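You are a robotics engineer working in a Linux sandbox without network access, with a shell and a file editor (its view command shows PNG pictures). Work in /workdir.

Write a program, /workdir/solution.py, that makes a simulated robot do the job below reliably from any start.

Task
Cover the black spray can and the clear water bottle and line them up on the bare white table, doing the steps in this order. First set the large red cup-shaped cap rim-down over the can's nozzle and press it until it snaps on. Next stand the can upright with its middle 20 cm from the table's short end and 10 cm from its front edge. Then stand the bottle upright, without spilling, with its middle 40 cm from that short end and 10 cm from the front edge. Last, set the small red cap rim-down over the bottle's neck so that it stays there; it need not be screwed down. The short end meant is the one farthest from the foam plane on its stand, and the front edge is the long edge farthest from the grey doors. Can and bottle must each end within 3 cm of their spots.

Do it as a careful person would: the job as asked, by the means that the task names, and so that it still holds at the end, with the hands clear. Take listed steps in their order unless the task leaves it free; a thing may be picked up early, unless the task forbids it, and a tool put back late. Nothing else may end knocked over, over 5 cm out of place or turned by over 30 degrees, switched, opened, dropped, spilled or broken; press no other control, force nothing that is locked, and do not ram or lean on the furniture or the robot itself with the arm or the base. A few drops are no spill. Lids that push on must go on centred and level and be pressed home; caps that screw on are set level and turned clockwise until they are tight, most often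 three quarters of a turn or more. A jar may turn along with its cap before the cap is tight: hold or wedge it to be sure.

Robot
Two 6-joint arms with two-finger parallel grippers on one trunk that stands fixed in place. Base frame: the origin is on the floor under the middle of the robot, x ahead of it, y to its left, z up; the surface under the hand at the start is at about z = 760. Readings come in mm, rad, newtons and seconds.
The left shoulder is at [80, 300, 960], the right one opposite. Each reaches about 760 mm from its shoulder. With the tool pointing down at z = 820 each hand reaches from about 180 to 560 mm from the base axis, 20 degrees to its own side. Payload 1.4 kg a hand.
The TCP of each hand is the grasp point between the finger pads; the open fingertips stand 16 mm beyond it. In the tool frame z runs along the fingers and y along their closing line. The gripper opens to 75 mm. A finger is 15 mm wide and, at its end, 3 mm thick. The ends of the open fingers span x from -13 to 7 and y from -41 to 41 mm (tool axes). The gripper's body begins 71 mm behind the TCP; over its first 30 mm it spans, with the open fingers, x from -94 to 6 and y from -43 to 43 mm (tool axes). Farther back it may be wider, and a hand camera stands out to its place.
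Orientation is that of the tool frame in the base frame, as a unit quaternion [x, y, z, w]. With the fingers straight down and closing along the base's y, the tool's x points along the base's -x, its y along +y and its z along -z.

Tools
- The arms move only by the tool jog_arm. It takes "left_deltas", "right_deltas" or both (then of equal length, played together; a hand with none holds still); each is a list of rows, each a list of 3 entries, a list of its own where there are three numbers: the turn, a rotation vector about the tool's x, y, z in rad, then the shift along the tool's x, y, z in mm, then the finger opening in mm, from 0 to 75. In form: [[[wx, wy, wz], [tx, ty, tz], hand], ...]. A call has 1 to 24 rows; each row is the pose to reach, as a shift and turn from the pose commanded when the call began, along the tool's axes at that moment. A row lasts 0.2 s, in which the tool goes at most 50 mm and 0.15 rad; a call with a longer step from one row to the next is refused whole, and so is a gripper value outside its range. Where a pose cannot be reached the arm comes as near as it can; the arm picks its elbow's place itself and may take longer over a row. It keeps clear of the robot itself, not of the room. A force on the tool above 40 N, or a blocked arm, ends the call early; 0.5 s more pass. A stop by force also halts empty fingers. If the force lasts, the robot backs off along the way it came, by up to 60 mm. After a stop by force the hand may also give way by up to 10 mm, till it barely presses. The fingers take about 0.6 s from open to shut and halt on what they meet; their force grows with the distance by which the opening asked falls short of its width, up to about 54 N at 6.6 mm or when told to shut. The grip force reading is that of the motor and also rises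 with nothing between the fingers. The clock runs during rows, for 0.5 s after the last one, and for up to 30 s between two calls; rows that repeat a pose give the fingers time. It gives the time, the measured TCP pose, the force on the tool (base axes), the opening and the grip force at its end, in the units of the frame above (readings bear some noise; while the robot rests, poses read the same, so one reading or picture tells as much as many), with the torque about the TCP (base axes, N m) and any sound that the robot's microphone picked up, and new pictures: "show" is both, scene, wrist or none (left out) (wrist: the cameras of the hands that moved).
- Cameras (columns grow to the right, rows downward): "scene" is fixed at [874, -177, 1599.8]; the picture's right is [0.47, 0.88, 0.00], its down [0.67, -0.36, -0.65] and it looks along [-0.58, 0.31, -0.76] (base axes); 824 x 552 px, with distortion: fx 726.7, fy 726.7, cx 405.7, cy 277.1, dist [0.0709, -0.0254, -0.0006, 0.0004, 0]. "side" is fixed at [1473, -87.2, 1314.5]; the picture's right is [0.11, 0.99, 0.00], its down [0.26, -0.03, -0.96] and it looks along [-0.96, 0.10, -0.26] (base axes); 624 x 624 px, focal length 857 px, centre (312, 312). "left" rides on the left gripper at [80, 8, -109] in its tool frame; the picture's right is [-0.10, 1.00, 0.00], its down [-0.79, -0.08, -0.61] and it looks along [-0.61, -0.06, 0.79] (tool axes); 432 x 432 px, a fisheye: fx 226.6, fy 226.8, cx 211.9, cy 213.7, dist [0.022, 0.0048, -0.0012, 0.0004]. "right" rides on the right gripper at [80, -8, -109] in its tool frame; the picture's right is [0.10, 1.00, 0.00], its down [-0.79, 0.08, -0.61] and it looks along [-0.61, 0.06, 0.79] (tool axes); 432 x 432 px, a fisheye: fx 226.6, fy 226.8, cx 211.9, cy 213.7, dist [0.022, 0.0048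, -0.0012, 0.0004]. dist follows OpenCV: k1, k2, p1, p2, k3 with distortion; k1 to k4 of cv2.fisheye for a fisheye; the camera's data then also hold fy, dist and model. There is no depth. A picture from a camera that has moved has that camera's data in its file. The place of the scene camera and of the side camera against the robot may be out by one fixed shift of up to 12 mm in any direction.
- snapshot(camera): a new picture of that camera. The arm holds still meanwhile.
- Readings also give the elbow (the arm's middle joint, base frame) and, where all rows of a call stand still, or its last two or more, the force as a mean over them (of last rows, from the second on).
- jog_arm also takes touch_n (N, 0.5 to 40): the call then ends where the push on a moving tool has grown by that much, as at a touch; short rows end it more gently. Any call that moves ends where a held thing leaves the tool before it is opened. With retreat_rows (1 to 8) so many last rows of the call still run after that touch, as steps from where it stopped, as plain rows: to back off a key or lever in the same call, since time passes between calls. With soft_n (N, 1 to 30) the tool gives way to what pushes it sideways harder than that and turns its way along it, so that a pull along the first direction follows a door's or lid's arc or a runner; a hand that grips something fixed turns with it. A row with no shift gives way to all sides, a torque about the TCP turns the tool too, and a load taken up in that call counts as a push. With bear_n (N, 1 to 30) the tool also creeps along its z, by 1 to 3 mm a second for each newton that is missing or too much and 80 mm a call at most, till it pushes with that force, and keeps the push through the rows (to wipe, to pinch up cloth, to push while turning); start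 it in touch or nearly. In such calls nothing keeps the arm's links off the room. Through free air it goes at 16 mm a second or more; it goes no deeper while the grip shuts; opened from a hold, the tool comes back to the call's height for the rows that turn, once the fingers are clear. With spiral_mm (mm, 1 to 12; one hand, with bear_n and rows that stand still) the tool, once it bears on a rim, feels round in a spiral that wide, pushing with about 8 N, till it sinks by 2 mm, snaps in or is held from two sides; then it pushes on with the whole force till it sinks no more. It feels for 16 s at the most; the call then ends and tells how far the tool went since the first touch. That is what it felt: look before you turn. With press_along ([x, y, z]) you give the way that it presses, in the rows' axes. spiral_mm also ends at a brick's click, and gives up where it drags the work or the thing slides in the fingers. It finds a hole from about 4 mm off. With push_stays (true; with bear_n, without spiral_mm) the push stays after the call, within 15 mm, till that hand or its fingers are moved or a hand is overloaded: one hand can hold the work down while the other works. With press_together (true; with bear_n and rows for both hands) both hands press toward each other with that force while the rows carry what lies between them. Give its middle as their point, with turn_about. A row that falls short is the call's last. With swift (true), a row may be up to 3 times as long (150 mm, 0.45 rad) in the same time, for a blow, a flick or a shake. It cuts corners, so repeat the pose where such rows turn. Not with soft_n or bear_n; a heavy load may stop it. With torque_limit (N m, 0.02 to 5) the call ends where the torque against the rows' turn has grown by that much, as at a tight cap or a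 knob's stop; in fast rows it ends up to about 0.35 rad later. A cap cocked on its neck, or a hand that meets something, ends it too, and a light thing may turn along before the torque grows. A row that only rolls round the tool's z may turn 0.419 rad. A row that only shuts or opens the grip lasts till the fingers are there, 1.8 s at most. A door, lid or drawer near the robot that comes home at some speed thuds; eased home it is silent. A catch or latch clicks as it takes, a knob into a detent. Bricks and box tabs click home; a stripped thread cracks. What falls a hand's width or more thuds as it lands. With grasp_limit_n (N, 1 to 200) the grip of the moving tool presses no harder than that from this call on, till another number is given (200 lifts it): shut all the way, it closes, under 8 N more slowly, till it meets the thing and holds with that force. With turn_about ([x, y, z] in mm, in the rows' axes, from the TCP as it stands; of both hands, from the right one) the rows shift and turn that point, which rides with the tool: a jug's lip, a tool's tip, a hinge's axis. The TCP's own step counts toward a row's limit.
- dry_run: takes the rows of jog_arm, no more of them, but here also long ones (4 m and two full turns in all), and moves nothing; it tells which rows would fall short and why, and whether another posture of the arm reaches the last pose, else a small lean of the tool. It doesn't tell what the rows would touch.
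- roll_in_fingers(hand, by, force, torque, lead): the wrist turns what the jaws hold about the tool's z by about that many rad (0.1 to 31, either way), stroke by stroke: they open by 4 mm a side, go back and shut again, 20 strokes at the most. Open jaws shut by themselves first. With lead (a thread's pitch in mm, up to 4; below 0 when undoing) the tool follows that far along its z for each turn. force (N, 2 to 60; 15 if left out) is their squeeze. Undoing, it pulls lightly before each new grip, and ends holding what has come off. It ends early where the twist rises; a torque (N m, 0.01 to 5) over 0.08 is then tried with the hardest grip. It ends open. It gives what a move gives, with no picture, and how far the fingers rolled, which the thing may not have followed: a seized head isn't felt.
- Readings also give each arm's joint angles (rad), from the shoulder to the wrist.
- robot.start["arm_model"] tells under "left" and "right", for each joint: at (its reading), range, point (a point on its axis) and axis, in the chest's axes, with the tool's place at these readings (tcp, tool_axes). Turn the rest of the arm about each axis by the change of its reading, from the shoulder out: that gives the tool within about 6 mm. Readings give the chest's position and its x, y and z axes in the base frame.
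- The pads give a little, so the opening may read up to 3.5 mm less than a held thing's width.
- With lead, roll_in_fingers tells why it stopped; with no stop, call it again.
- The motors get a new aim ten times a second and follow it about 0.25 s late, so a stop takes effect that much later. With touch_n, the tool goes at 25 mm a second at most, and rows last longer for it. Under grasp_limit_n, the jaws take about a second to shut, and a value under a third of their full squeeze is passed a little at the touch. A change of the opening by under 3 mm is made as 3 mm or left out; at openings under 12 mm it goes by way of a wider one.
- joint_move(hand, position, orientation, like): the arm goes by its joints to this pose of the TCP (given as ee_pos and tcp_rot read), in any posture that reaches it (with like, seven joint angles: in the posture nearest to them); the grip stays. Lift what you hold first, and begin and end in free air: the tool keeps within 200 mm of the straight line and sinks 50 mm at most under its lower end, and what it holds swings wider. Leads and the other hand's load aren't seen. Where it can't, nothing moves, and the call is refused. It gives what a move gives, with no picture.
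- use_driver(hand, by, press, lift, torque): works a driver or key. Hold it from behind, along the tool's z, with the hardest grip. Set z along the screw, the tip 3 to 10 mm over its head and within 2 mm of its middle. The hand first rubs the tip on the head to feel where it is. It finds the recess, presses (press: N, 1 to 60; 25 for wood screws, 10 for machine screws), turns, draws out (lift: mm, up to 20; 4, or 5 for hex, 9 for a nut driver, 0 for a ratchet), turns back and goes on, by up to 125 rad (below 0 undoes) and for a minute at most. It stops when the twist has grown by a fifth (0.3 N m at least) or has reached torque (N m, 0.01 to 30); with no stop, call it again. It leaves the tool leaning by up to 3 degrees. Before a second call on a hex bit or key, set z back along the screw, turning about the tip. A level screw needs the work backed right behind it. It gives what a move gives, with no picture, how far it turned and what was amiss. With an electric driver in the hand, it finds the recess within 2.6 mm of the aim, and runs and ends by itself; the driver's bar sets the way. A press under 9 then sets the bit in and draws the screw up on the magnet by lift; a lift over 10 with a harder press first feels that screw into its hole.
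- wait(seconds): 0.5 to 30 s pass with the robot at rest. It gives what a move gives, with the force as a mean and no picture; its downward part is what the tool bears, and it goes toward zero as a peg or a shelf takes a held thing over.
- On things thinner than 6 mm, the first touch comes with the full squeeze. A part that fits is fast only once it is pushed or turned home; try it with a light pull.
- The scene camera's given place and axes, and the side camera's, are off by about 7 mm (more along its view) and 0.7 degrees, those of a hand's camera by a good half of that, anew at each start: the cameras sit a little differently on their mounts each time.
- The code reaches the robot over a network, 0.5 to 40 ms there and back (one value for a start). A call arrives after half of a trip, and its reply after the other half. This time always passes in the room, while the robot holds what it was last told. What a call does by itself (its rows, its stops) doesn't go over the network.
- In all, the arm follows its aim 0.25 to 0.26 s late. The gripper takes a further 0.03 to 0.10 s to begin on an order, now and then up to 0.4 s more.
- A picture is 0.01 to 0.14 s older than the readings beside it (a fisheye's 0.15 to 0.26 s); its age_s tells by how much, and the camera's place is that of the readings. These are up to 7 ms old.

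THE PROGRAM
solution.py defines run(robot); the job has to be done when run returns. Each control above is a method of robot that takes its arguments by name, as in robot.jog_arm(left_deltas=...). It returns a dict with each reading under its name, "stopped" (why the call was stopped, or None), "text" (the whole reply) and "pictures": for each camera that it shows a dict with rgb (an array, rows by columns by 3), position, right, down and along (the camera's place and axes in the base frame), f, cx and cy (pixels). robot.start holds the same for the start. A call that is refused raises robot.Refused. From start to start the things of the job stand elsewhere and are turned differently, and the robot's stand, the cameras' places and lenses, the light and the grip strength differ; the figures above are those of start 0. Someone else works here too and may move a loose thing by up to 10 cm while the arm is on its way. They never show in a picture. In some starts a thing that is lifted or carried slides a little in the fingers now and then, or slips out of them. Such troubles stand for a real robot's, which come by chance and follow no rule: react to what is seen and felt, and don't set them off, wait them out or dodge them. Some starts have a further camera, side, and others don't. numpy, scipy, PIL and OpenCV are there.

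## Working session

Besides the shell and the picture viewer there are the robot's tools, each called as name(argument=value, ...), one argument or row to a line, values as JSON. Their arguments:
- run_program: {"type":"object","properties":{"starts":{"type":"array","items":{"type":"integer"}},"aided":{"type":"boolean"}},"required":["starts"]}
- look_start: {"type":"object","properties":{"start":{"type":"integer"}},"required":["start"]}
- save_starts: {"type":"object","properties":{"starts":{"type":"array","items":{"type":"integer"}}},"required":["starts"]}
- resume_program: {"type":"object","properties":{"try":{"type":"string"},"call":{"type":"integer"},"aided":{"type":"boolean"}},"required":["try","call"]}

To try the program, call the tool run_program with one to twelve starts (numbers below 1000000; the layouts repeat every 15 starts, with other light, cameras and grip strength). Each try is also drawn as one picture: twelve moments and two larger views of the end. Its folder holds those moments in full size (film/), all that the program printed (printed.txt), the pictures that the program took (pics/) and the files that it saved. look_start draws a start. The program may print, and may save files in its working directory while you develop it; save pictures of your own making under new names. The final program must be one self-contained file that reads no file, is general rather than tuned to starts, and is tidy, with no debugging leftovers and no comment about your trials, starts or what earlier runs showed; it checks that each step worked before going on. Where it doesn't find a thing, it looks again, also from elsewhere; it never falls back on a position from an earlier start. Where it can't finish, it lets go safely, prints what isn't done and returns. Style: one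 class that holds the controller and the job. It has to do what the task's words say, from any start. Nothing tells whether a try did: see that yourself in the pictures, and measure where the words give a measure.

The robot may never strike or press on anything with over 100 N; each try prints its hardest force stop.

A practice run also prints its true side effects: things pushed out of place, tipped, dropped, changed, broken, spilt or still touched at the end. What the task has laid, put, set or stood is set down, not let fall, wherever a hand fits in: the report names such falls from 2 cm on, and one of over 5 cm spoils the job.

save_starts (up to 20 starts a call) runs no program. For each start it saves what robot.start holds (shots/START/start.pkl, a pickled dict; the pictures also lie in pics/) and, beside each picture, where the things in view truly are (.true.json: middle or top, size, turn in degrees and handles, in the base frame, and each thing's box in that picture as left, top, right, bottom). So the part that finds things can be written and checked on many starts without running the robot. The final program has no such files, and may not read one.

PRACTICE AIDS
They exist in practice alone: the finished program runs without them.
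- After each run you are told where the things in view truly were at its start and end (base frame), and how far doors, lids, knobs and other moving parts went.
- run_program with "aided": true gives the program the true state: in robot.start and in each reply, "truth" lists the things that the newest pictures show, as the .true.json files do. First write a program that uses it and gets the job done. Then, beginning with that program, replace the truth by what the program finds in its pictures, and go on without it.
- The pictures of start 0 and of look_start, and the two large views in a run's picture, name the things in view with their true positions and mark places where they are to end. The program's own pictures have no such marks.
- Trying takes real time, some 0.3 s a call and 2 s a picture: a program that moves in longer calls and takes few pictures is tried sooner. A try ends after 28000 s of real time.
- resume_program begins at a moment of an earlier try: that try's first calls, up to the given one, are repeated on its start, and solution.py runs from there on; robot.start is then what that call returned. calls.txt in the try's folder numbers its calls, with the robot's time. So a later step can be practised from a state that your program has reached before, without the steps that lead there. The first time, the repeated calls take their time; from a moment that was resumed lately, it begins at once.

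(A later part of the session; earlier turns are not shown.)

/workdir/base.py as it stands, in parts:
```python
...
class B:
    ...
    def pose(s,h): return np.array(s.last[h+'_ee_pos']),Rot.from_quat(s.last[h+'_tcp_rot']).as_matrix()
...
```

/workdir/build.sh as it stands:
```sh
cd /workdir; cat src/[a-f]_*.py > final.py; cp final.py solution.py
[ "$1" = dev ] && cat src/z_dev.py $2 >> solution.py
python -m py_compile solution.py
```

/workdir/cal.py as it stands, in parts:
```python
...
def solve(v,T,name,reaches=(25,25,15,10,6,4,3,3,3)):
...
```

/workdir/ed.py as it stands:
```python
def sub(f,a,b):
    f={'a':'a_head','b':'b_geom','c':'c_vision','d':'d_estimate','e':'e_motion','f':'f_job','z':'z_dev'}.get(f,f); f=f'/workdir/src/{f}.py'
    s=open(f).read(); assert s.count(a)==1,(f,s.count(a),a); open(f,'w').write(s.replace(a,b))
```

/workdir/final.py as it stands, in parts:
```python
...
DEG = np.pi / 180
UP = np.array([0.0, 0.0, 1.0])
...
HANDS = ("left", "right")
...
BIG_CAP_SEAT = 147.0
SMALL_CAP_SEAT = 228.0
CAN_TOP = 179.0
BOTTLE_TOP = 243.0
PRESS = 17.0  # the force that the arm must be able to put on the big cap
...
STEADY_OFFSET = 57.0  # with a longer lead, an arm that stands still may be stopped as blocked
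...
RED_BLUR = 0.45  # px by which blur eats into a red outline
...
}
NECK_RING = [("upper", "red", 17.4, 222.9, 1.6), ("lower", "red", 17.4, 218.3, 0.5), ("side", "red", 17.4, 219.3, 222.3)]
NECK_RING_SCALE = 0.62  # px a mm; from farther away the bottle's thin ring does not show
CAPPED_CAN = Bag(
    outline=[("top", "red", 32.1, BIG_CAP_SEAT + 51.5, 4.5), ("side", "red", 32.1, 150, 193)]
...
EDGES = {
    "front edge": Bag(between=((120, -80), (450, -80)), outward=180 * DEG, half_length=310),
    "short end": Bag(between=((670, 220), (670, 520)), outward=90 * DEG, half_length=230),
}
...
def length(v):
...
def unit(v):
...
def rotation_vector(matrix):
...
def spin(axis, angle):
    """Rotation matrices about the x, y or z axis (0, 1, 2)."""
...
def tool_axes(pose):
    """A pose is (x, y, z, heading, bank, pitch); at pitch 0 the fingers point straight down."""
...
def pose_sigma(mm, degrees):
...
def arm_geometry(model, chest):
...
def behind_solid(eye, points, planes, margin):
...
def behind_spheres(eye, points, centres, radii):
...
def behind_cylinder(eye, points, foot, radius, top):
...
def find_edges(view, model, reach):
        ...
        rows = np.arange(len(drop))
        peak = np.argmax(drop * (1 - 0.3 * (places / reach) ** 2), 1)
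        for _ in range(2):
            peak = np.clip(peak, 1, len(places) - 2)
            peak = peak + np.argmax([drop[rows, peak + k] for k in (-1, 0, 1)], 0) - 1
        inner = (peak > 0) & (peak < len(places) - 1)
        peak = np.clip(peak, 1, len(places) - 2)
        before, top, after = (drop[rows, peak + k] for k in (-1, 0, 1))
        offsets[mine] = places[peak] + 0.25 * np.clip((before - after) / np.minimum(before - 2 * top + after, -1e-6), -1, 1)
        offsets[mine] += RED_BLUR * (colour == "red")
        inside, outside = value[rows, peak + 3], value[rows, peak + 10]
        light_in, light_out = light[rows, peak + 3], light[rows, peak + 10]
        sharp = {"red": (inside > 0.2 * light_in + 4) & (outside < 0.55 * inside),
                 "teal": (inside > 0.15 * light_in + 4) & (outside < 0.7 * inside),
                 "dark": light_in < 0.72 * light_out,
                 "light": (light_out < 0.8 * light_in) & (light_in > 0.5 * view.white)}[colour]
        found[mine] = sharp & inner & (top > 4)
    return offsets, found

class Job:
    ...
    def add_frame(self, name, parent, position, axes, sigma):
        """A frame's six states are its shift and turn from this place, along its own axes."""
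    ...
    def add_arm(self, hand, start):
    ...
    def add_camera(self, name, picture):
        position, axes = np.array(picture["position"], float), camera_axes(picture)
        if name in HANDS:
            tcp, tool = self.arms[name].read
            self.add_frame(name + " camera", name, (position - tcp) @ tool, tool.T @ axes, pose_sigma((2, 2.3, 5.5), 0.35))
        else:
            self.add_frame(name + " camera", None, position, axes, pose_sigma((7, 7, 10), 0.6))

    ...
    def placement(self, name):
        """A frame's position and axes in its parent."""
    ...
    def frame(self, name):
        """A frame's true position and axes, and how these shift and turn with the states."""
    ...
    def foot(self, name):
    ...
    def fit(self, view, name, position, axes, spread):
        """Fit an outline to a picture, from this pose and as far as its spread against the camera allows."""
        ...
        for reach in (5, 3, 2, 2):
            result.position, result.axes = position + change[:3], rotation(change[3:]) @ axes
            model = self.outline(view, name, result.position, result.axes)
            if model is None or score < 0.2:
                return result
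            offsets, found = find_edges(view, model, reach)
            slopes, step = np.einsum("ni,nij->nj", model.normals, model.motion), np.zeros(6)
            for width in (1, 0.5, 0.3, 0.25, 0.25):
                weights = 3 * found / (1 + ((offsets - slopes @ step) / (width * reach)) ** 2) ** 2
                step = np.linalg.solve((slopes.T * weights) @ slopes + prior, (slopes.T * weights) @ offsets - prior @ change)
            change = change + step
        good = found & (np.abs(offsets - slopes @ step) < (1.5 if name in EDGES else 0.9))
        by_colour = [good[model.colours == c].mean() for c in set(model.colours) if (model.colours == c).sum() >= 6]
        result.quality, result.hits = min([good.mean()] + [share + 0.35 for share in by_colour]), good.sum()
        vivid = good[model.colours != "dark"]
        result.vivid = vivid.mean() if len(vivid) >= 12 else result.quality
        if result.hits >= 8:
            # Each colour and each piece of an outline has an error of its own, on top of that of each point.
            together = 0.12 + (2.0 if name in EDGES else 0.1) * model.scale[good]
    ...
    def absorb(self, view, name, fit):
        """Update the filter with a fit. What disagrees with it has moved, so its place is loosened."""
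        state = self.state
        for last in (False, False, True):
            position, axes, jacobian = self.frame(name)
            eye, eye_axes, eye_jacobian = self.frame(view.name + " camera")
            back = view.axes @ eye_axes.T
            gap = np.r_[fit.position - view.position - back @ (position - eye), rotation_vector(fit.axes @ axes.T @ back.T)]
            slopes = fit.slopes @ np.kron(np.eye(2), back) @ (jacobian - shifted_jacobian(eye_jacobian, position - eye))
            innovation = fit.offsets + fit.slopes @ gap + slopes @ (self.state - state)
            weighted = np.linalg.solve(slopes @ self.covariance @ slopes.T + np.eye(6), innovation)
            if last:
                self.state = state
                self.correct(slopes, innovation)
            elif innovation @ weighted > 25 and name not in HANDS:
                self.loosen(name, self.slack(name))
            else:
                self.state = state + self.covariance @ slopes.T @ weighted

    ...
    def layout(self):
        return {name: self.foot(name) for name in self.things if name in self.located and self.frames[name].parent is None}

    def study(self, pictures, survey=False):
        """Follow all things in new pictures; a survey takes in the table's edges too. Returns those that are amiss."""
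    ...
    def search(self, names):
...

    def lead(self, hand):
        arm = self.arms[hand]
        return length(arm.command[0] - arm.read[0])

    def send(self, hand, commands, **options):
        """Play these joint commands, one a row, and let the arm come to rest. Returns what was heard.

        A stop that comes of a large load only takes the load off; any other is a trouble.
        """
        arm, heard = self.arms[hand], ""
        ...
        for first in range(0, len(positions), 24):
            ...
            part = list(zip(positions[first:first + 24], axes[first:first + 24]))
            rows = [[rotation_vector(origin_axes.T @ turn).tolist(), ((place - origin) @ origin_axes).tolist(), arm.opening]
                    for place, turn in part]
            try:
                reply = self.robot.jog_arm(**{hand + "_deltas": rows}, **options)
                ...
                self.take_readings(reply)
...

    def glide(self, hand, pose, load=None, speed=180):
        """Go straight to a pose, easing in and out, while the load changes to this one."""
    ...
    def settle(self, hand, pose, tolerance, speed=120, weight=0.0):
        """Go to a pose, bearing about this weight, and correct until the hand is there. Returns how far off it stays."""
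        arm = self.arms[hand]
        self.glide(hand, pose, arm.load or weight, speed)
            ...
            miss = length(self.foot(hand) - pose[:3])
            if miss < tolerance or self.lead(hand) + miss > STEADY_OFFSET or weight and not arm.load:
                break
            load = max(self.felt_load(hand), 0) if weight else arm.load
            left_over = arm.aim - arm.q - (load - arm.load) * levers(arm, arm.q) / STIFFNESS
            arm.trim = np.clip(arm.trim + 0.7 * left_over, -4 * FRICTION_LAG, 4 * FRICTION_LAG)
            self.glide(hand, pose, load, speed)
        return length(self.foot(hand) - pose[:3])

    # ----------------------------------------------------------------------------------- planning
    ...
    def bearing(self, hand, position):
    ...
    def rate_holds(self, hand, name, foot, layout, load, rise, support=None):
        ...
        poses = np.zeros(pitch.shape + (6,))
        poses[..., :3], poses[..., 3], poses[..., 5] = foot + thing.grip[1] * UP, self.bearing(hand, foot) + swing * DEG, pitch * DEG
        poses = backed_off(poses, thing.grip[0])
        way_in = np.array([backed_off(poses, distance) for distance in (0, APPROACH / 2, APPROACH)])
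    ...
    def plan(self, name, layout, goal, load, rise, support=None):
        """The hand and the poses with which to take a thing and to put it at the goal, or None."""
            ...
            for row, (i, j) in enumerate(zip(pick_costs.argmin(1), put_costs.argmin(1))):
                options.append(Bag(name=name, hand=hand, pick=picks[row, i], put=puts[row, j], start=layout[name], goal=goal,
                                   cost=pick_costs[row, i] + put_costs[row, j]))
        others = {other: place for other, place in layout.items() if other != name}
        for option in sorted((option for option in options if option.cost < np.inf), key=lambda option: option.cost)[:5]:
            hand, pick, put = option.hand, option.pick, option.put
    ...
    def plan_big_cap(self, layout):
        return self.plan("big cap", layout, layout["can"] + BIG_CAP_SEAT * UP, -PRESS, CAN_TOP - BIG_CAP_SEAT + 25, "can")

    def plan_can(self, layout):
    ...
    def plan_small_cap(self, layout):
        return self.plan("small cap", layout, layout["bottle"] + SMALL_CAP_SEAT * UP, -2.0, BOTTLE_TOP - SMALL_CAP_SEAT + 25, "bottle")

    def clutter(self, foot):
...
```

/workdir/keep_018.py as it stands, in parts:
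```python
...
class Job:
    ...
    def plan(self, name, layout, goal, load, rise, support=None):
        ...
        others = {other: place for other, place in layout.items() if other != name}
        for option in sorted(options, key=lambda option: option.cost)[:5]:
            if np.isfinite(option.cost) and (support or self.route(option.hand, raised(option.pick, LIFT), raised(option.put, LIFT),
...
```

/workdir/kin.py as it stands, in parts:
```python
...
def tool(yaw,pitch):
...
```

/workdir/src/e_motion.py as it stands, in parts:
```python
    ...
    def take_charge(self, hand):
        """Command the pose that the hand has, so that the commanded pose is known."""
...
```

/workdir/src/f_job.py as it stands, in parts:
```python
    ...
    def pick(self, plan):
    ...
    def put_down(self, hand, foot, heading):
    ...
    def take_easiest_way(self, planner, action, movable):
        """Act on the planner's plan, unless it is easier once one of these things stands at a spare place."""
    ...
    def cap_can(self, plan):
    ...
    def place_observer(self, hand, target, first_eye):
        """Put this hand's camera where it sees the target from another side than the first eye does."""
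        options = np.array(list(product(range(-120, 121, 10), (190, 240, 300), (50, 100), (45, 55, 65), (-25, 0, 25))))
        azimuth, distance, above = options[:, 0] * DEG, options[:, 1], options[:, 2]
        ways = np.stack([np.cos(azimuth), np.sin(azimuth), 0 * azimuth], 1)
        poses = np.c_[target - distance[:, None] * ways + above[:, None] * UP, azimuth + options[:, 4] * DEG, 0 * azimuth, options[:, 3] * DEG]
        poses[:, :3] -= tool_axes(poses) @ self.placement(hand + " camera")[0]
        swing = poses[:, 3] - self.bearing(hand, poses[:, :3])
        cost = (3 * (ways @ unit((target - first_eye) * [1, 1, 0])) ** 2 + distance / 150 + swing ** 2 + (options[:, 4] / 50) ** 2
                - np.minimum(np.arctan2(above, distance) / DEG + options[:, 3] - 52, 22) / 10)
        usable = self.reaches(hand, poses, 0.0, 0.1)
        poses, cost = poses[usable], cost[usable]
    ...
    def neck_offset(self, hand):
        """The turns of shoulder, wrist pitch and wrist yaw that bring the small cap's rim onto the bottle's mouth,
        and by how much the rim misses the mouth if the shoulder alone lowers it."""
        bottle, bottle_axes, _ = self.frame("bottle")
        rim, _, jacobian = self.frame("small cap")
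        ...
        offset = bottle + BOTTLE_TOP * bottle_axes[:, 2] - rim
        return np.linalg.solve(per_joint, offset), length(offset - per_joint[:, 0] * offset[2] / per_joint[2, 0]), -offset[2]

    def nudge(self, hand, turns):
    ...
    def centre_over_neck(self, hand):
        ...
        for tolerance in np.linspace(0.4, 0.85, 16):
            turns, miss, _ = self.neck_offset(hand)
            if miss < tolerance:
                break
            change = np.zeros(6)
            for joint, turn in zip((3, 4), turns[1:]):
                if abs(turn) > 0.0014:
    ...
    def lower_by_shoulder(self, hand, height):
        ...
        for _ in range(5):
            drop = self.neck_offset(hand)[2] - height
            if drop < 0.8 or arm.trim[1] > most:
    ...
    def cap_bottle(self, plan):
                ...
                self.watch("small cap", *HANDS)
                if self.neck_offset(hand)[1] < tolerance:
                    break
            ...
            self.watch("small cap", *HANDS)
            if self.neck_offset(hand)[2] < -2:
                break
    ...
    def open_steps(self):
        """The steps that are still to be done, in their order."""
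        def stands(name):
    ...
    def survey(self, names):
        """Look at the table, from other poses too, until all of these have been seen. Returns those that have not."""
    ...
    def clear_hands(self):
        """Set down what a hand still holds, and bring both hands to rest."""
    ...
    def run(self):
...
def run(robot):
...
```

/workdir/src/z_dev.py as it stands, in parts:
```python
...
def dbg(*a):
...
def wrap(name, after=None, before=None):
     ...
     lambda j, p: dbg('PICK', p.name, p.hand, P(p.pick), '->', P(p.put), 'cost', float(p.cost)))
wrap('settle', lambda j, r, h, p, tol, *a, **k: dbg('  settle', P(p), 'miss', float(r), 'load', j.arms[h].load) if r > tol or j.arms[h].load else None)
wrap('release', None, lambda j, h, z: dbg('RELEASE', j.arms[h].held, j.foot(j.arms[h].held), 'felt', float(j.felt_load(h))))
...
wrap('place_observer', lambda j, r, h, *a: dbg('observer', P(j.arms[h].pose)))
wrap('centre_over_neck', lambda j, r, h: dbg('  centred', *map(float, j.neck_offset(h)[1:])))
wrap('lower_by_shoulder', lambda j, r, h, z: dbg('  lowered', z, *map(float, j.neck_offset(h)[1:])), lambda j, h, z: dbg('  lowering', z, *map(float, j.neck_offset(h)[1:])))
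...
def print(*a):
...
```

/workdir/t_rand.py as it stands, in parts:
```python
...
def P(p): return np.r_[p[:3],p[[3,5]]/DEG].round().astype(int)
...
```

```bash
cd /workdir && pkill -f t_rand.py; cat > /tmp/e7.py <<'EOF'
from ed import sub
sub('a', '''NECK_RING = [("upper", "red", 17.4, 222.9, 1.6), ("lower", "red", 17.4, 218.3, 0.5), ("side", "red", 17.4, 219.3, 222.3)]
''', '''NECK_RING = [("upper", "red", 17.4, 222.9, 1.6), ("lower", "red", 17.4, 218.3, 0.5),
             ("side", "red", 17.4, 219.3, 222.3)]
''')
sub('c', '''        offsets[mine] = places[peak] + 0.25 * np.clip((before - after) / np.minimum(before - 2 * top + after, -1e-6), -1, 1)
        offsets[mine] += RED_BLUR * (colour == "red")
''', '''        between = np.clip((before - after) / np.minimum(before - 2 * top + after, -1e-6), -1, 1)
        offsets[mine] = places[peak] + 0.25 * between + RED_BLUR * (colour == "red")
''')
sub('d', '''            self.add_frame(name + " camera", name, (position - tcp) @ tool, tool.T @ axes, pose_sigma((2, 2.3, 5.5), 0.35))
''', '''            self.add_frame(name + " camera", name, (position - tcp) @ tool, tool.T @ axes,
                           pose_sigma((2, 2.3, 5.5), 0.35))
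''')
sub('d', '''                weights = 3 * found / (1 + ((offsets - slopes @ step) / (width * reach)) ** 2) ** 2
                step = np.linalg.solve((slopes.T * weights) @ slopes + prior, (slopes.T * weights) @ offsets - prior @ change)
''', '''                weighted = slopes.T * 3 * found / (1 + ((offsets - slopes @ step) / (width * reach)) ** 2) ** 2
                step = np.linalg.solve(weighted @ slopes + prior, weighted @ offsets - prior @ change)
''')
sub('d', '''            gap = np.r_[fit.position - view.position - back @ (position - eye), rotation_vector(fit.axes @ axes.T @ back.T)]
''', '''            gap = np.r_[fit.position - view.position - back @ (position - eye),
                        rotation_vector(fit.axes @ axes.T @ back.T)]
''')
sub('d', '''        return {name: self.foot(name) for name in self.things if name in self.located and self.frames[name].parent is None}
''', '''        """Where the things stand that no hand holds."""
        return {name: self.foot(name) for name in self.things
                if name in self.located and self.frames[name].parent is None}
''')
sub('e', '''            rows = [[rotation_vector(origin_axes.T @ turn).tolist(), ((place - origin) @ origin_axes).tolist(), arm.opening]
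                    for place, turn in part]
''', '''            rows = [[rotation_vector(origin_axes.T @ turn).tolist(), ((place - origin) @ origin_axes).tolist(),
                     arm.opening] for place, turn in part]
''')
sub('e', '''        """Go to a pose, bearing about this weight, and correct until the hand is there. Returns how far off it stays."""
''', '''        """Go to a pose, bearing about this weight, and correct until the hand is there."""
''')
sub('e', '''            self.glide(hand, pose, load, speed)
        return length(self.foot(hand) - pose[:3])
''', '''            self.glide(hand, pose, load, speed)
''')
sub('e', '''            if miss < tolerance or self.lead(hand) + miss > STEADY_OFFSET or weight and not arm.load:
                break
''', '''            lead = length(arm.command[0] - arm.read[0])
            if miss < tolerance or lead + miss > STEADY_OFFSET or (weight and not arm.load):
                break
''')
sub('e', '''    def lead(self, hand):
        arm = self.arms[hand]
        return length(arm.command[0] - arm.read[0])

''', '')
sub('z', '''wrap('settle', lambda j, r, h, p, tol, *a, **k: dbg('  settle', P(p), 'miss', float(r), 'load', j.arms[h].load) if r > tol or j.arms[h].load else None)''',
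 '''wrap('settle', lambda j, r, h, p, tol, *a, **k: dbg('  settle', P(p), 'miss', float(length(j.foot(h) - p[:3])), 'load', j.arms[h].load) if length(j.foot(h) - p[:3]) > tol or j.arms[h].load else None)''')
sub('e', '''        poses[..., :3], poses[..., 3], poses[..., 5] = foot + thing.grip[1] * UP, self.bearing(hand, foot) + swing * DEG, pitch * DEG
''', '''        poses[..., :3] = foot + thing.grip[1] * UP
        poses[..., 3], poses[..., 5] = self.bearing(hand, foot) + swing * DEG, pitch * DEG
''')
sub('e', '''                options.append(Bag(name=name, hand=hand, pick=picks[row, i], put=puts[row, j], start=layout[name], goal=goal,
                                   cost=pick_costs[row, i] + put_costs[row, j]))
''', '''                cost = pick_costs[row, i] + put_costs[row, j]
                if cost < np.inf:
                    options.append(Bag(name=name, hand=hand, start=layout[name], goal=goal, pick=picks[row, i],
                                       put=puts[row, j], cost=cost))
''')
sub('e', '''sorted((option for option in options if option.cost < np.inf), key=lambda option: option.cost)[:5]''', '''sorted(options, key=lambda option: option.cost)[:5]''')
sub('e', '''        return self.plan("big cap", layout, layout["can"] + BIG_CAP_SEAT * UP, -PRESS, CAN_TOP - BIG_CAP_SEAT + 25, "can")
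''', '''        seat = layout["can"] + BIG_CAP_SEAT * UP
        return self.plan("big cap", layout, seat, -PRESS, CAN_TOP - BIG_CAP_SEAT + 25, "can")
''')
sub('e', '''        return self.plan("small cap", layout, layout["bottle"] + SMALL_CAP_SEAT * UP, -2.0, BOTTLE_TOP - SMALL_CAP_SEAT + 25, "bottle")
''', '''        seat = layout["bottle"] + SMALL_CAP_SEAT * UP
        return self.plan("small cap", layout, seat, -2.0, BOTTLE_TOP - SMALL_CAP_SEAT + 25, "bottle")
''')
sub('f', '''        options = np.array(list(product(range(-120, 121, 10), (190, 240, 300), (50, 100), (45, 55, 65), (-25, 0, 25))))
        azimuth, distance, above = options[:, 0] * DEG, options[:, 1], options[:, 2]
        ways = np.stack([np.cos(azimuth), np.sin(azimuth), 0 * azimuth], 1)
        poses = np.c_[target - distance[:, None] * ways + above[:, None] * UP, azimuth + options[:, 4] * DEG, 0 * azimuth, options[:, 3] * DEG]
        poses[:, :3] -= tool_axes(poses) @ self.placement(hand + " camera")[0]
        swing = poses[:, 3] - self.bearing(hand, poses[:, :3])
        cost = (3 * (ways @ unit((target - first_eye) * [1, 1, 0])) ** 2 + distance / 150 + swing ** 2 + (options[:, 4] / 50) ** 2
                - np.minimum(np.arctan2(above, distance) / DEG + options[:, 3] - 52, 22) / 10)
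''', '''        options = product(range(-120, 121, 10), (190, 240, 300), (50, 100), (45, 55, 65), (-25, 0, 25))
        azimuth, distance, above, pitch, squint = np.array(list(options)).T
        ways = spin(2, azimuth * DEG)[..., 0]
        eyes = target - distance[:, None] * ways + above[:, None] * UP
        poses = np.c_[eyes, (azimuth + squint) * DEG, np.zeros(len(eyes)), pitch * DEG]
        poses[:, :3] -= tool_axes(poses) @ self.placement(hand + " camera")[0]
        swing = poses[:, 3] - self.bearing(hand, poses[:, :3])
        same_side = ways @ unit((target - first_eye) * [1, 1, 0])
        past_fingers = np.minimum(np.arctan2(above, distance) / DEG + pitch - 52, 22)
        cost = 3 * same_side ** 2 + distance / 150 + swing ** 2 + (squint / 50) ** 2 - past_fingers / 10
''')
sub('f', '''        """The turns of shoulder, wrist pitch and wrist yaw that bring the small cap's rim onto the bottle's mouth,
        and by how much the rim misses the mouth if the shoulder alone lowers it."""
''', '''        """How the small cap's rim lies to the bottle's mouth.

        turns: those of shoulder, wrist pitch and wrist yaw that bring it there
        miss: by how much it misses the mouth if the shoulder alone lowers it
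        """
''')
sub('f', '''        return np.linalg.solve(per_joint, offset), length(offset - per_joint[:, 0] * offset[2] / per_joint[2, 0]), -offset[2]
''', '''        return Bag(turns=np.linalg.solve(per_joint, offset), height=-offset[2],
                   miss=length(offset - per_joint[:, 0] * offset[2] / per_joint[2, 0]))
''')
sub('f', '''            turns, miss, _ = self.neck_offset(hand)
            if miss < tolerance:
''', '''            offset = self.neck_offset(hand)
            if offset.miss < tolerance:
''')
sub('f', 'zip((3, 4), turns[1:])', 'zip((3, 4), offset.turns[1:])')
sub('f', 'drop = self.neck_offset(hand)[2] - height', 'drop = self.neck_offset(hand).height - height')
sub('f', 'if self.neck_offset(hand)[1] < tolerance:', 'if self.neck_offset(hand).miss < tolerance:')
sub('f', 'if self.neck_offset(hand)[2] < -2:', 'if self.neck_offset(hand).height < -2:')
s=open('/workdir/src/z_dev.py').read().replace("*map(float, j.neck_offset(h)[1:])","float(j.neck_offset(h).miss), float(j.neck_offset(h).height)"); open('/workdir/src/z_dev.py','w').write(s)
EOF
python /tmp/e7.py; sh build.sh; awk 'length>120 {print FILENAME": "FNR": "length": "$0}' final.py; export OMP_NUM_THREADS=1 OPENBLAS_NUM_THREADS=1; nohup python t_rand.py 240 440 > rand1.txt 2>&1 &
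sleep 1; sed -n '/def bottle_is_capped/,$p' src/f_job.py
```

```text
    def bottle_is_capped(self):
        cap, axes, _ = self.frame("small cap")
        return length(cap - self.foot("bottle") - SMALL_CAP_SEAT * UP) < 6 and axes[2, 2] > np.cos(8 * DEG)

    def open_steps(self):
        """The steps that are still to be done, in their order."""
        def stands(name):
            return length(self.foot(name) - self.on_table(*SPOTS[name])) < 18

        steps = [("press the big cap onto the can", "big cap" not in self.things, self.plan_big_cap, self.cap_can,
                  {"can": 4, "big cap": 4, "small cap": 6, "bottle": 12}),
                 ("stand the can on its spot", stands("can"), self.plan_can, self.move_thing,
                  {"can": 5, "small cap": 5, "bottle": 12}),
                 ("stand the bottle on its spot", stands("bottle"), self.plan_bottle, self.move_thing,
                  {"small cap": 2.3, "bottle": 12}),
                 ("set the small cap on the bottle", self.bottle_is_capped(), self.plan_small_cap, self.cap_bottle,
                  {"small cap": 3})]
        return {text: way for text, done, *way in steps if not done}

    def survey(self, names):
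        """Look at the table, from other poses too, until all of these have been seen. Returns those that have not."""
        for (pitch, inward), hand in [(REST_VIEW, HANDS[0]), *product(OTHER_VIEWS, HANDS)]:
            self.park(hand, pitch, inward)
            self.look(wanted=names, survey=any(name in EDGES for name in names))
            self.park(hand)
            names = [name for name in names if name not in self.seen]
            if not names:
                break
        return names

    def clear_hands(self):
        """Set down what a hand still holds, and bring both hands to rest."""
        for hand, arm in self.arms.items():
            if not arm.held:
                continue
            foot = self.foot(arm.held)
            if not self.grips(hand):
                self.glide(hand, as_pose(*self.frame(hand)[:2]), 0.0)
                self.release(hand, TABLE_Z)
                self.look()
            elif foot[2] > TABLE_Z + 30:
                self.put_back(hand)
            else:
                self.put_down(hand, np.r_[foot[:2], TABLE_Z], arm.pose[3])
        for hand in HANDS:
            self.park(hand)

    def run(self):
        self.search(self.study(self.robot.start["pictures"], survey=True))
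        for hand in HANDS:
            self.take_charge(hand)
        steps, last_round = None, 14
        for round_number in range(last_round + 3):
            try:
                self.clear_hands()
                unseen = self.survey([*self.things, *EDGES] if steps is None else list(self.things))
                if unseen:
                    print("Not found:", ", ".join(sorted(unseen)))
                    break
                steps = self.open_steps()
                if not steps or round_number >= last_round:
                    break
                self.take_easiest_way(*next(iter(steps.values())))
            except (RuntimeError, self.robot.Refused) as trouble:
                print("Starting this step again:", trouble)
        print("Nothing is done." if steps is None else "Not done: " + "; ".join(steps) if steps else "Done.")


def run(robot):
    Job(robot).run()
```

```bash
cd /workdir && cat > /tmp/e8.py <<'EOF'
from ed import sub
sub('f', '''    def run(self):
        self.search(self.study(self.robot.start["pictures"], survey=True))
        for hand in HANDS:
            self.take_charge(hand)
        steps, last_round = None, 14
        for round_number in range(last_round + 3):
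            try:
                self.clear_hands()
                unseen = self.survey([*self.things, *EDGES] if steps is None else list(self.things))
                if unseen:
                    print("Not found:", ", ".join(sorted(unseen)))
                    break
                steps = self.open_steps()
                if not steps or round_number >= last_round:
                    break
                self.take_easiest_way(*next(iter(steps.values())))
            except (RuntimeError, self.robot.Refused) as trouble:
                print("Starting this step again:", trouble)
        print("Nothing is done." if steps is None else "Not done: " + "; ".join(steps) if steps else "Done.")
''', '''    def run(self):
        """Look at the table and work on the first step that is open, until none is."""
        self.search(self.study(self.robot.start["pictures"], survey=True))
        for hand in HANDS:
            self.take_charge(hand)
        steps, edges = ["the whole job"], list(EDGES)
        for round_number in range(WORK_ROUNDS + CLEARING_ROUNDS):
            try:
                self.clear_hands()
                unseen = self.survey([*self.things, *edges])
                if unseen:
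                    print("Not found:", ", ".join(unseen))
                    break
                steps, edges = self.open_steps(), []
                if not steps or round_number >= WORK_ROUNDS:
                    break
                self.take_easiest_way(*next(iter(steps.values())))
            except (RuntimeError, np.linalg.LinAlgError, self.robot.Refused) as trouble:
                print("Starting this step again:", trouble)
        print("Not done: " + "; ".join(steps) if steps else "Done.")
''')
sub('f', '''        """The steps that are still to be done, in their order."""
''', '''        """The steps that are still to be done, in their order.

        Each has its planner, its action, and the things that may be set aside for it with the effort of that.
        """
''')
sub('a', '''WORK_AREA = (150.0, -860.0)  # in y, from the short end: the wall lies beyond the one, other things beyond the other
''', '''WORK_AREA = (150.0, -860.0)  # in y, from the short end: the wall lies beyond the one, other things beyond the other
WORK_ROUNDS, CLEARING_ROUNDS = 20, 3  # how often a step is begun, and then the hands are cleared, before giving up
''')
EOF
python /tmp/e8.py; cat src/[a-f]_*.py > /tmp/f.py; python - <<'EOF'
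import ast,re
src=open('/tmp/f.py').read(); t=ast.parse(src)
names=[n.name for n in ast.walk(t) if isinstance(n,ast.FunctionDef)]+[x.id for n in t.body if isinstance(n,ast.Assign) for tg in n.targets for x in ast.walk(tg) if isinstance(x,ast.Name)]
print([n for n in names if len(re.findall(r'\b'+n+r'\b',src))<2])
# unused locals
for f in ast.walk(t):
    if isinstance(f,ast.FunctionDef):
        st={x.id for x in ast.walk(f) if isinstance(x,ast.Name) and isinstance(x.ctx,ast.Store)}|{a.arg for a in f.args.args}
        ld={x.id for x in ast.walk(f) if isinstance(x,ast.Name) and isinstance(x.ctx,ast.Load)}
        if st-ld-{'_','self'}: print(f.name,st-ld-{'_','self'})
print([f.name for f in ast.walk(t) if isinstance(f,ast.FunctionDef) and not ast.get_docstring(f) and f.end_lineno-f.lineno>5])
EOF
cat rand1.txt
```

```text
['__init__']
__init__ {'jacobian'}
['arm_geometry', 'behind_cylinder', '__init__', 'add_arm', 'add_camera', 'pick', 'put_down', 'cap_can', 'centre_over_neck', 'cap_bottle']
```

```bash
cd /workdir && cat > /tmp/e9.py <<'EOF'
from ed import sub
sub('d', '''            position, _, jacobian = self.frame(hand + " base")
            _, _, at_tool = self.frame(hand)
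''', '''            position, at_tool = self.foot(hand + " base"), self.frame(hand)[2]
''')
sub('b', '''def arm_geometry(model, chest):
''', '''def arm_geometry(model, chest):
    """The measures of an arm from the robot's model of it, whose third joint never turns."""
''')
sub('b', '''def behind_solid(eye, points, planes, margin):
''', '''def behind_solid(eye, points, planes, margin):
    """Which points a convex solid hides from the eye."""
''')
sub('b', '''def behind_spheres(eye, points, centres, radii):
''', '''def behind_spheres(eye, points, centres, radii):
    """Which points some spheres hide from the eye."""
''')
sub('b', '''def behind_cylinder(eye, points, foot, radius, top):
''', '''def behind_cylinder(eye, points, foot, radius, top):
    """Which points an upright cylinder hides from the eye."""
''')
sub('d', '''    def add_arm(self, hand, start):
''', '''    def add_arm(self, hand, start):
        """An arm's errors are offsets of its joints, their flexing under load, and the lean of its base."""
''')
sub('d', '''    def search(self, names):
''', '''    def search(self, names):
        """Search the latest pictures for those of these things that they have not shown yet."""
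''')
sub('f', '''    def pick(self, plan):
''', '''    def pick(self, plan):
        """Go to a thing, steer the open fingers round it by the hand's camera, and grip it."""
''')
sub('f', '''    def put_down(self, hand, foot, heading):
''', '''    def put_down(self, hand, foot, heading):
        """Lower the held thing until the table bears it, let go, and see that it stands."""
''')
sub('f', '''    def cap_can(self, plan):
''', '''    def cap_can(self, plan):
        """Lower the big cap over the nozzle, and press harder and harder until it snaps on."""
''')
sub('f', '''    def centre_over_neck(self, hand):
''', '''    def centre_over_neck(self, hand):
        """Bring the small cap in line with the bottle's mouth by small turns of the wrist."""
''')
sub('f', '''    def cap_bottle(self, plan):
''', '''    def cap_bottle(self, plan):
        """Centre the small cap over the neck while both hands' cameras watch, and lower it onto its seat."""
''')
EOF
python /tmp/e9.py; sleep 420; cat rand1.txt
```

```text
(no output)
```

```bash
cd /workdir && sh build.sh dev && cat rand1.txt; pgrep -f t_rand | wc -l
```

```text
3
```

run_program(
  starts=[800100,800101,800102,800103,800104,800105,800106,800107,800108,800109,800110,800111],
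)

```text
start 800100: the program ran to its end; ended at 295 s after 302 calls; force stops 0; side effects: none; picture: runs/022_start800100/film.png
truly, at the start (base frame, mm): spray can middle [506.0, 103.0, 849.0], turned 165.0 degrees; work table top [825.0, -513.0, 760.0], turned -90.0 degrees; water bottle middle [610.0, 18.0, 881.0], turned 0.0 degrees; lid middle [420.0, -61.0, 771.0], turned -90.0 degrees; lid middle [460.0, 329.0, 786.0], turned -90.0 degrees; glue spreader middle [560.0, -71.0, 762.0], turned -94.0 degrees; tablet leg middle [636.0, -489.0, 806.0], turned to -0.1 degrees (shut -45.0, open 0.0); tablet middle [636.0, -528.0, 826.0], turned 0.0 degrees
truly, at the end (base frame, mm): spray can middle [357.0, 201.0, 849.0], turned 170.0 degrees; work table top [825.0, -513.0, 760.0], turned -90.0 degrees; water bottle middle [359.0, 1.0, 881.0], turned -19.0 degrees; lid middle [359.0, 1.0, 998.0], turned -79.0 degrees; lid middle [357.0, 201.0, 933.0], turned -114.0 degrees; glue spreader middle [560.0, -71.0, 762.0], turned -94.0 degrees
truly, parts that move: tablet leg turns from -45 (shut) to 0 (open) degrees: -0.1 at the start, -0.1 to -0.1 on the way, -0.1 at the end; tablet wake button slides from 0 (shut) to 2 (open) mm: -0 at the start, -0 to -0 on the way, -0 at the end
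Done.

start 800101: the program ran to its end; ended at 242 s after 262 calls; force stops 0; side effects: none; picture: runs/022_start800101/film.png
truly, at the start (base frame, mm): spray can middle [518.0, -170.0, 849.0], turned 10.0 degrees; water bottle middle [658.0, -241.0, 881.0], turned -101.0 degrees; lid middle [470.0, -368.0, 771.0], turned -90.0 degrees; glue spreader middle [610.0, -378.0, 762.0], turned -94.0 degrees; lid middle [510.0, 22.0, 786.0], turned -90.0 degrees; tablet wake button middle [589.0, -584.0, 830.0], slid to -0.0 (shut 0.0, open 2.0); tablet leg middle [686.0, -539.0, 806.0], turned to -0.1 degrees (shut -45.0, open 0.0); tablet middle [686.0, -578.0, 826.0], turned 0.0 degrees
truly, at the end (base frame, mm): spray can middle [411.0, 150.0, 849.0], turned 47.0 degrees; work table top [875.0, -563.0, 760.0], turned -90.0 degrees; water bottle middle [406.0, -54.0, 881.0], turned -71.0 degrees; lid middle [406.0, -54.0, 998.0], turned -42.0 degrees; lid middle [411.0, 150.0, 933.0], turned -73.0 degrees
truly, parts that move: tablet wake button slides from 0 (shut) to 2 (open) mm: -0 at the start, -0 to -0 on the way, -0 at the end; tablet leg turns from -45 (shut) to 0 (open) degrees: -0.1 at the start, -0.1 to -0.1 on the way, -0.1 at the end
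Done.

start 800102: the program ran to its end; ended at 263 s after 292 calls; force stops 0; side effects: none; picture: runs/022_start800102/film.png
truly, at the start (base frame, mm): spray can middle [558.0, 204.0, 849.0], turned 106.0 degrees; work table top [925.0, -563.0, 760.0], turned -90.0 degrees; water bottle middle [405.0, -93.0, 881.0], turned -138.0 degrees; lid middle [383.0, -190.0, 771.0], turned -90.0 degrees; lid middle [423.0, 200.0, 786.0], turned -90.0 degrees; glue spreader middle [523.0, -200.0, 762.0], turned -94.0 degrees; tablet leg middle [736.0, -539.0, 806.0], turned to -0.1 degrees (shut -45.0, open 0.0); tablet middle [736.0, -578.0, 826.0], turned 0.0 degrees
truly, at the end (base frame, mm): spray can middle [459.0, 150.0, 849.0], turned 96.0 degrees; work table top [925.0, -563.0, 760.0], turned -90.0 degrees; water bottle middle [460.0, -51.0, 881.0], turned -136.0 degrees; lid middle [460.0, -51.0, 998.0], turned -91.0 degrees; lid middle [459.0, 150.0, 933.0], turned -110.0 degrees; glue spreader middle [523.0, -200.0, 762.0], turned -94.0 degrees
truly, parts that move: tablet leg turns from -45 (shut) to 0 (open) degrees: -0.1 at the start, -0.1 to -0.1 on the way, -0.1 at the end
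Done.

start 800103: the program ran to its end; ended at 305 s after 319 calls; force stops 0; side effects: none; picture: runs/022_start800103/film.png
truly, at the start (base frame, mm): spray can middle [556.0, 62.0, 849.0], turned 106.0 degrees; work table top [725.0, -613.0, 760.0], turned -90.0 degrees; water bottle middle [615.0, -159.0, 881.0], turned 52.0 degrees; lid middle [397.0, -240.0, 771.0], turned -90.0 degrees; lid middle [437.0, 150.0, 786.0], turned -90.0 degrees; glue spreader middle [537.0, -250.0, 762.0], turned -94.0 degrees; tablet leg middle [536.0, -589.0, 806.0], turned to -0.1 degrees (shut -45.0, open 0.0); tablet middle [536.0, -628.0, 826.0], turned 0.0 degrees
truly, at the end (base frame, mm): spray can middle [258.0, 104.0, 849.0], turned 60.0 degrees; work table top [725.0, -613.0, 760.0], turned -90.0 degrees; water bottle middle [255.0, -98.0, 881.0], turned 103.0 degrees; lid middle [255.0, -98.0, 998.0], turned -67.0 degrees; lid middle [258.0, 104.0, 933.0], turned -119.0 degrees; glue spreader middle [537.0, -250.0, 762.0], turned -94.0 degrees
truly, parts that move: tablet leg turns from -45 (shut) to 0 (open) degrees: -0.1 at the start, -0.1 to -0.1 on the way, -0.1 at the end; tablet wake button slides from 0 (shut) to 2 (open) mm: -0 at the start, -0 to -0 on the way, -0 at the end
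Done.

start 800104: the program ran to its end; ended at 282 s after 294 calls; force stops 0; side effects: none; picture: runs/022_start800104/film.png
truly, at the start (base frame, mm): spray can middle [650.0, 66.0, 849.0], turned -85.0 degrees; work table top [825.0, -563.0, 760.0], turned -90.0 degrees; water bottle middle [710.0, -66.0, 881.0], turned 129.0 degrees; lid middle [596.0, -190.0, 771.0], turned -90.0 degrees; lid middle [636.0, 200.0, 786.0], turned -90.0 degrees; tablet leg middle [636.0, -539.0, 806.0], turned to -0.1 degrees (shut -45.0, open 0.0); tablet middle [636.0, -578.0, 826.0], turned 0.0 degrees; glue spreader middle [736.0, -200.0, 762.0], turned -94.0 degrees
truly, at the end (base frame, mm): spray can middle [358.0, 152.0, 849.0], turned -104.0 degrees; work table top [825.0, -563.0, 760.0], turned -90.0 degrees; water bottle middle [359.0, -51.0, 881.0], turned 164.0 degrees; lid middle [359.0, -51.0, 998.0], turned -61.0 degrees; lid middle [358.0, 152.0, 933.0], turned -107.0 degrees
truly, parts that move: tablet leg turns from -45 (shut) to 0 (open) degrees: -0.1 at the start, -0.1 to -0.1 on the way, -0.1 at the end; tablet wake button slides from 0 (shut) to 2 (open) mm: -0 at the start, -0 to -0 on the way, -0 at the end
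Done.

start 800105: the program ran to its end; ended at 336 s after 346 calls; force stops 0; side effects: none; picture: runs/022_start800105/film.png
truly, at the start (base frame, mm): spray can middle [670.0, 121.0, 849.0], turned -137.0 degrees; work table top [825.0, -513.0, 760.0], turned -90.0 degrees; water bottle middle [693.0, 5.0, 881.0], turned 93.0 degrees; lid middle [549.0, -140.0, 771.0], turned -90.0 degrees; lid middle [589.0, 250.0, 786.0], turned -90.0 degrees; tablet leg middle [636.0, -489.0, 806.0], turned to -0.1 degrees (shut -45.0, open 0.0); tablet middle [636.0, -528.0, 826.0], turned 0.0 degrees; glue spreader middle [689.0, -150.0, 762.0], turned -94.0 degrees
truly, at the end (base frame, mm): spray can middle [358.0, 202.0, 849.0], turned -166.0 degrees; work table top [825.0, -513.0, 760.0], turned -90.0 degrees; water bottle middle [358.0, 3.0, 881.0], turned 74.0 degrees; lid middle [358.0, 3.0, 998.0], turned -61.0 degrees; lid middle [358.0, 202.0, 933.0], turned -96.0 degrees
truly, parts that move: tablet leg turns from -45 (shut) to 0 (open) degrees: -0.1 at the start, -0.1 to -0.1 on the way, -0.1 at the end; tablet wake button slides from 0 (shut) to 2 (open) mm: -0 at the start, -0 to -0 on the way, -0 at the end
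Starting this step again: the can has slipped
Done.

start 800106: the program ran to its end; ended at 201 s after 229 calls; force stops 0; side effects: none; picture: runs/022_start800106/film.png
truly, at the start (base frame, mm): spray can middle [356.0, 67.0, 849.0], turned -164.0 degrees; work table top [875.0, -613.0, 760.0], turned -90.0 degrees; water bottle middle [611.0, -111.0, 881.0], turned -36.0 degrees; lid middle [416.0, -240.0, 771.0], turned -90.0 degrees; lid middle [456.0, 150.0, 786.0], turned -90.0 degrees; glue spreader middle [556.0, -250.0, 762.0], turned -94.0 degrees; tablet leg middle [686.0, -589.0, 806.0], turned to -0.1 degrees (shut -45.0, open 0.0); tablet middle [686.0, -628.0, 826.0], turned 0.0 degrees
truly, at the end (base frame, mm): spray can middle [411.0, 102.0, 849.0], turned -156.0 degrees; work table top [875.0, -613.0, 760.0], turned -90.0 degrees; water bottle middle [407.0, -104.0, 881.0], turned -25.0 degrees; lid middle [407.0, -104.0, 998.0], turned -70.0 degrees; lid middle [411.0, 102.0, 933.0], turned -113.0 degrees; glue spreader middle [556.0, -250.0, 762.0], turned -94.0 degrees
truly, parts that move: tablet leg turns from -45 (shut) to 0 (open) degrees: -0.1 at the start, -0.1 to -0.1 on the way, -0.1 at the end; tablet wake button slides from 0 (shut) to 2 (open) mm: -0 at the start, -0 to -0 on the way, -0 at the end
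Done.

start 800107: the program ran to its end; ended at 265 s after 281 calls; force stops 0; side effects: none; picture: runs/022_start800107/film.png
truly, at the start (base frame, mm): spray can middle [630.0, 148.0, 849.0], turned -40.0 degrees; work table top [825.0, -613.0, 760.0], turned -90.0 degrees; water bottle middle [439.0, -111.0, 881.0], turned -79.0 degrees; lid middle [420.0, -202.0, 771.0], turned -90.0 degrees; lid middle [460.0, 188.0, 786.0], turned -90.0 degrees; glue spreader middle [560.0, -212.0, 762.0], turned -94.0 degrees; tablet leg middle [636.0, -589.0, 806.0], turned to -0.1 degrees (shut -45.0, open 0.0); tablet middle [636.0, -628.0, 826.0], turned 0.0 degrees
truly, at the end (base frame, mm): spray can middle [360.0, 103.0, 849.0], turned -58.0 degrees; work table top [825.0, -613.0, 760.0], turned -90.0 degrees; water bottle middle [362.0, -98.0, 881.0], turned -72.0 degrees; lid middle [362.0, -98.0, 998.0], turned -87.0 degrees; lid middle [360.0, 103.0, 933.0], turned -108.0 degrees; glue spreader middle [560.0, -212.0, 762.0], turned -94.0 degrees
truly, parts that move: tablet leg turns from -45 (shut) to 0 (open) degrees: -0.1 at the start, -0.1 to -0.1 on the way, -0.1 at the end
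Done.

start 800108: the program ran to its end; ended at 335 s after 340 calls; force stops 0; side effects: none; picture: runs/022_start800108/film.png
truly, at the start (base frame, mm): spray can middle [661.0, 142.0, 849.0], turned 138.0 degrees; work table top [875.0, -613.0, 760.0], turned -90.0 degrees; water bottle middle [683.0, -59.0, 881.0], turned -13.0 degrees; lid middle [470.0, -183.0, 771.0], turned -90.0 degrees; lid middle [510.0, 207.0, 786.0], turned -90.0 degrees; glue spreader middle [610.0, -193.0, 762.0], turned -94.0 degrees; tablet leg middle [686.0, -589.0, 806.0], turned to -0.1 degrees (shut -45.0, open 0.0); tablet middle [686.0, -628.0, 826.0], turned 0.0 degrees
truly, at the end (base frame, mm): spray can middle [410.0, 102.0, 849.0], turned 124.0 degrees; work table top [875.0, -613.0, 760.0], turned -90.0 degrees; water bottle middle [409.0, -101.0, 881.0], turned -4.0 degrees; lid middle [409.0, -101.0, 998.0], turned -75.0 degrees; lid middle [410.0, 102.0, 933.0], turned -108.0 degrees; glue spreader middle [610.0, -193.0, 762.0], turned -94.0 degrees
truly, parts that move: tablet leg turns from -45 (shut) to 0 (open) degrees: -0.1 at the start, -0.1 to -0.1 on the way, -0.1 at the end
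Done.

start 800109: the program ran to its end; ended at 244 s after 268 calls; force stops 0; side effects: none; picture: runs/022_start800109/film.png
truly, at the start (base frame, mm): spray can middle [440.0, -88.0, 849.0], turned 2.0 degrees; water bottle middle [572.0, -221.0, 881.0], turned -44.0 degrees; lid middle [420.0, -312.0, 771.0], turned -90.0 degrees; glue spreader middle [560.0, -322.0, 762.0], turned -94.0 degrees; lid middle [460.0, 78.0, 786.0], turned -90.0 degrees; tablet leg middle [636.0, -589.0, 806.0], turned to -0.1 degrees (shut -45.0, open 0.0); tablet middle [636.0, -628.0, 826.0], turned 0.0 degrees
truly, at the end (base frame, mm): spray can middle [360.0, 99.0, 849.0], turned 26.0 degrees; work table top [825.0, -613.0, 760.0], turned -90.0 degrees; water bottle middle [361.0, -99.0, 881.0], turned -18.0 degrees; lid middle [360.0, -99.0, 998.0], turned -53.0 degrees; lid middle [360.0, 99.0, 933.0], turned -80.0 degrees; glue spreader middle [560.0, -322.0, 762.0], turned -94.0 degrees
truly, parts that move: tablet leg turns from -45 (shut) to 0 (open) degrees: -0.1 at the start, -0.1 to -0.1 on the way, -0.1 at the end; tablet wake button slides from 0 (shut) to 2 (open) mm: -0 at the start, -0 to -0 on the way, -0 at the end
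Done.

start 800110: the program ran to its end; ended at 350 s after 360 calls; force stops 0; side effects: none; picture: runs/022_start800110/film.png
truly, at the start (base frame, mm): spray can middle [662.0, 57.0, 849.0], turned 104.0 degrees; work table top [875.0, -613.0, 760.0], turned -90.0 degrees; water bottle middle [637.0, -40.0, 881.0], turned -91.0 degrees; lid middle [633.0, -240.0, 771.0], turned -90.0 degrees; lid middle [673.0, 150.0, 786.0], turned -90.0 degrees; glue spreader middle [773.0, -250.0, 762.0], turned -94.0 degrees; tablet leg middle [686.0, -589.0, 806.0], turned to -0.1 degrees (shut -45.0, open 0.0); tablet middle [686.0, -628.0, 826.0], turned 0.0 degrees
truly, at the end (base frame, mm): spray can middle [409.0, 103.0, 849.0], turned 131.0 degrees; work table top [875.0, -613.0, 760.0], turned -90.0 degrees; water bottle middle [407.0, -102.0, 881.0], turned -86.0 degrees; lid middle [407.0, -102.0, 998.0], turned -71.0 degrees; lid middle [409.0, 103.0, 933.0], turned -132.0 degrees
truly, parts that move: tablet leg turns from -45 (shut) to 0 (open) degrees: -0.1 at the start, -0.1 to -0.1 on the way, -0.1 at the end; tablet wake button slides from 0 (shut) to 2 (open) mm: -0 at the start, -0 to -0 on the way, -0 at the end
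Starting this step again: the can has slipped
Done.

start 800111: the program ran to its end; ended at 320 s after 330 calls; force stops 0; side effects: none; picture: runs/022_start800111/film.png
truly, at the start (base frame, mm): spray can middle [373.0, 253.0, 849.0], turned -96.0 degrees; work table top [825.0, -563.0, 760.0], turned -90.0 degrees; water bottle middle [493.0, 75.0, 881.0], turned 165.0 degrees; lid middle [420.0, -80.0, 771.0], turned -90.0 degrees; lid middle [460.0, 310.0, 786.0], turned -90.0 degrees; glue spreader middle [560.0, -90.0, 762.0], turned -94.0 degrees; tablet wake button middle [539.0, -584.0, 830.0], slid to -0.0 (shut 0.0, open 2.0); tablet leg middle [636.0, -539.0, 806.0], turned to -0.1 degrees (shut -45.0, open 0.0); tablet middle [636.0, -578.0, 826.0], turned 0.0 degrees
truly, at the end (base frame, mm): spray can middle [360.0, 152.0, 849.0], turned -98.0 degrees; work table top [825.0, -563.0, 760.0], turned -90.0 degrees; water bottle middle [361.0, -54.0, 881.0], turned 164.0 degrees; lid middle [361.0, -54.0, 998.0], turned -82.0 degrees; lid middle [360.0, 152.0, 933.0], turned -118.0 degrees; glue spreader middle [560.0, -90.0, 762.0], turned -94.0 degrees
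truly, parts that move: tablet wake button slides from 0 (shut) to 2 (open) mm: -0 at the start, -0 to -0 on the way, -0 at the end; tablet leg turns from -45 (shut) to 0 (open) degrees: -0.1 at the start, -0.1 to -0.1 on the way, -0.1 at the end
Done.
```

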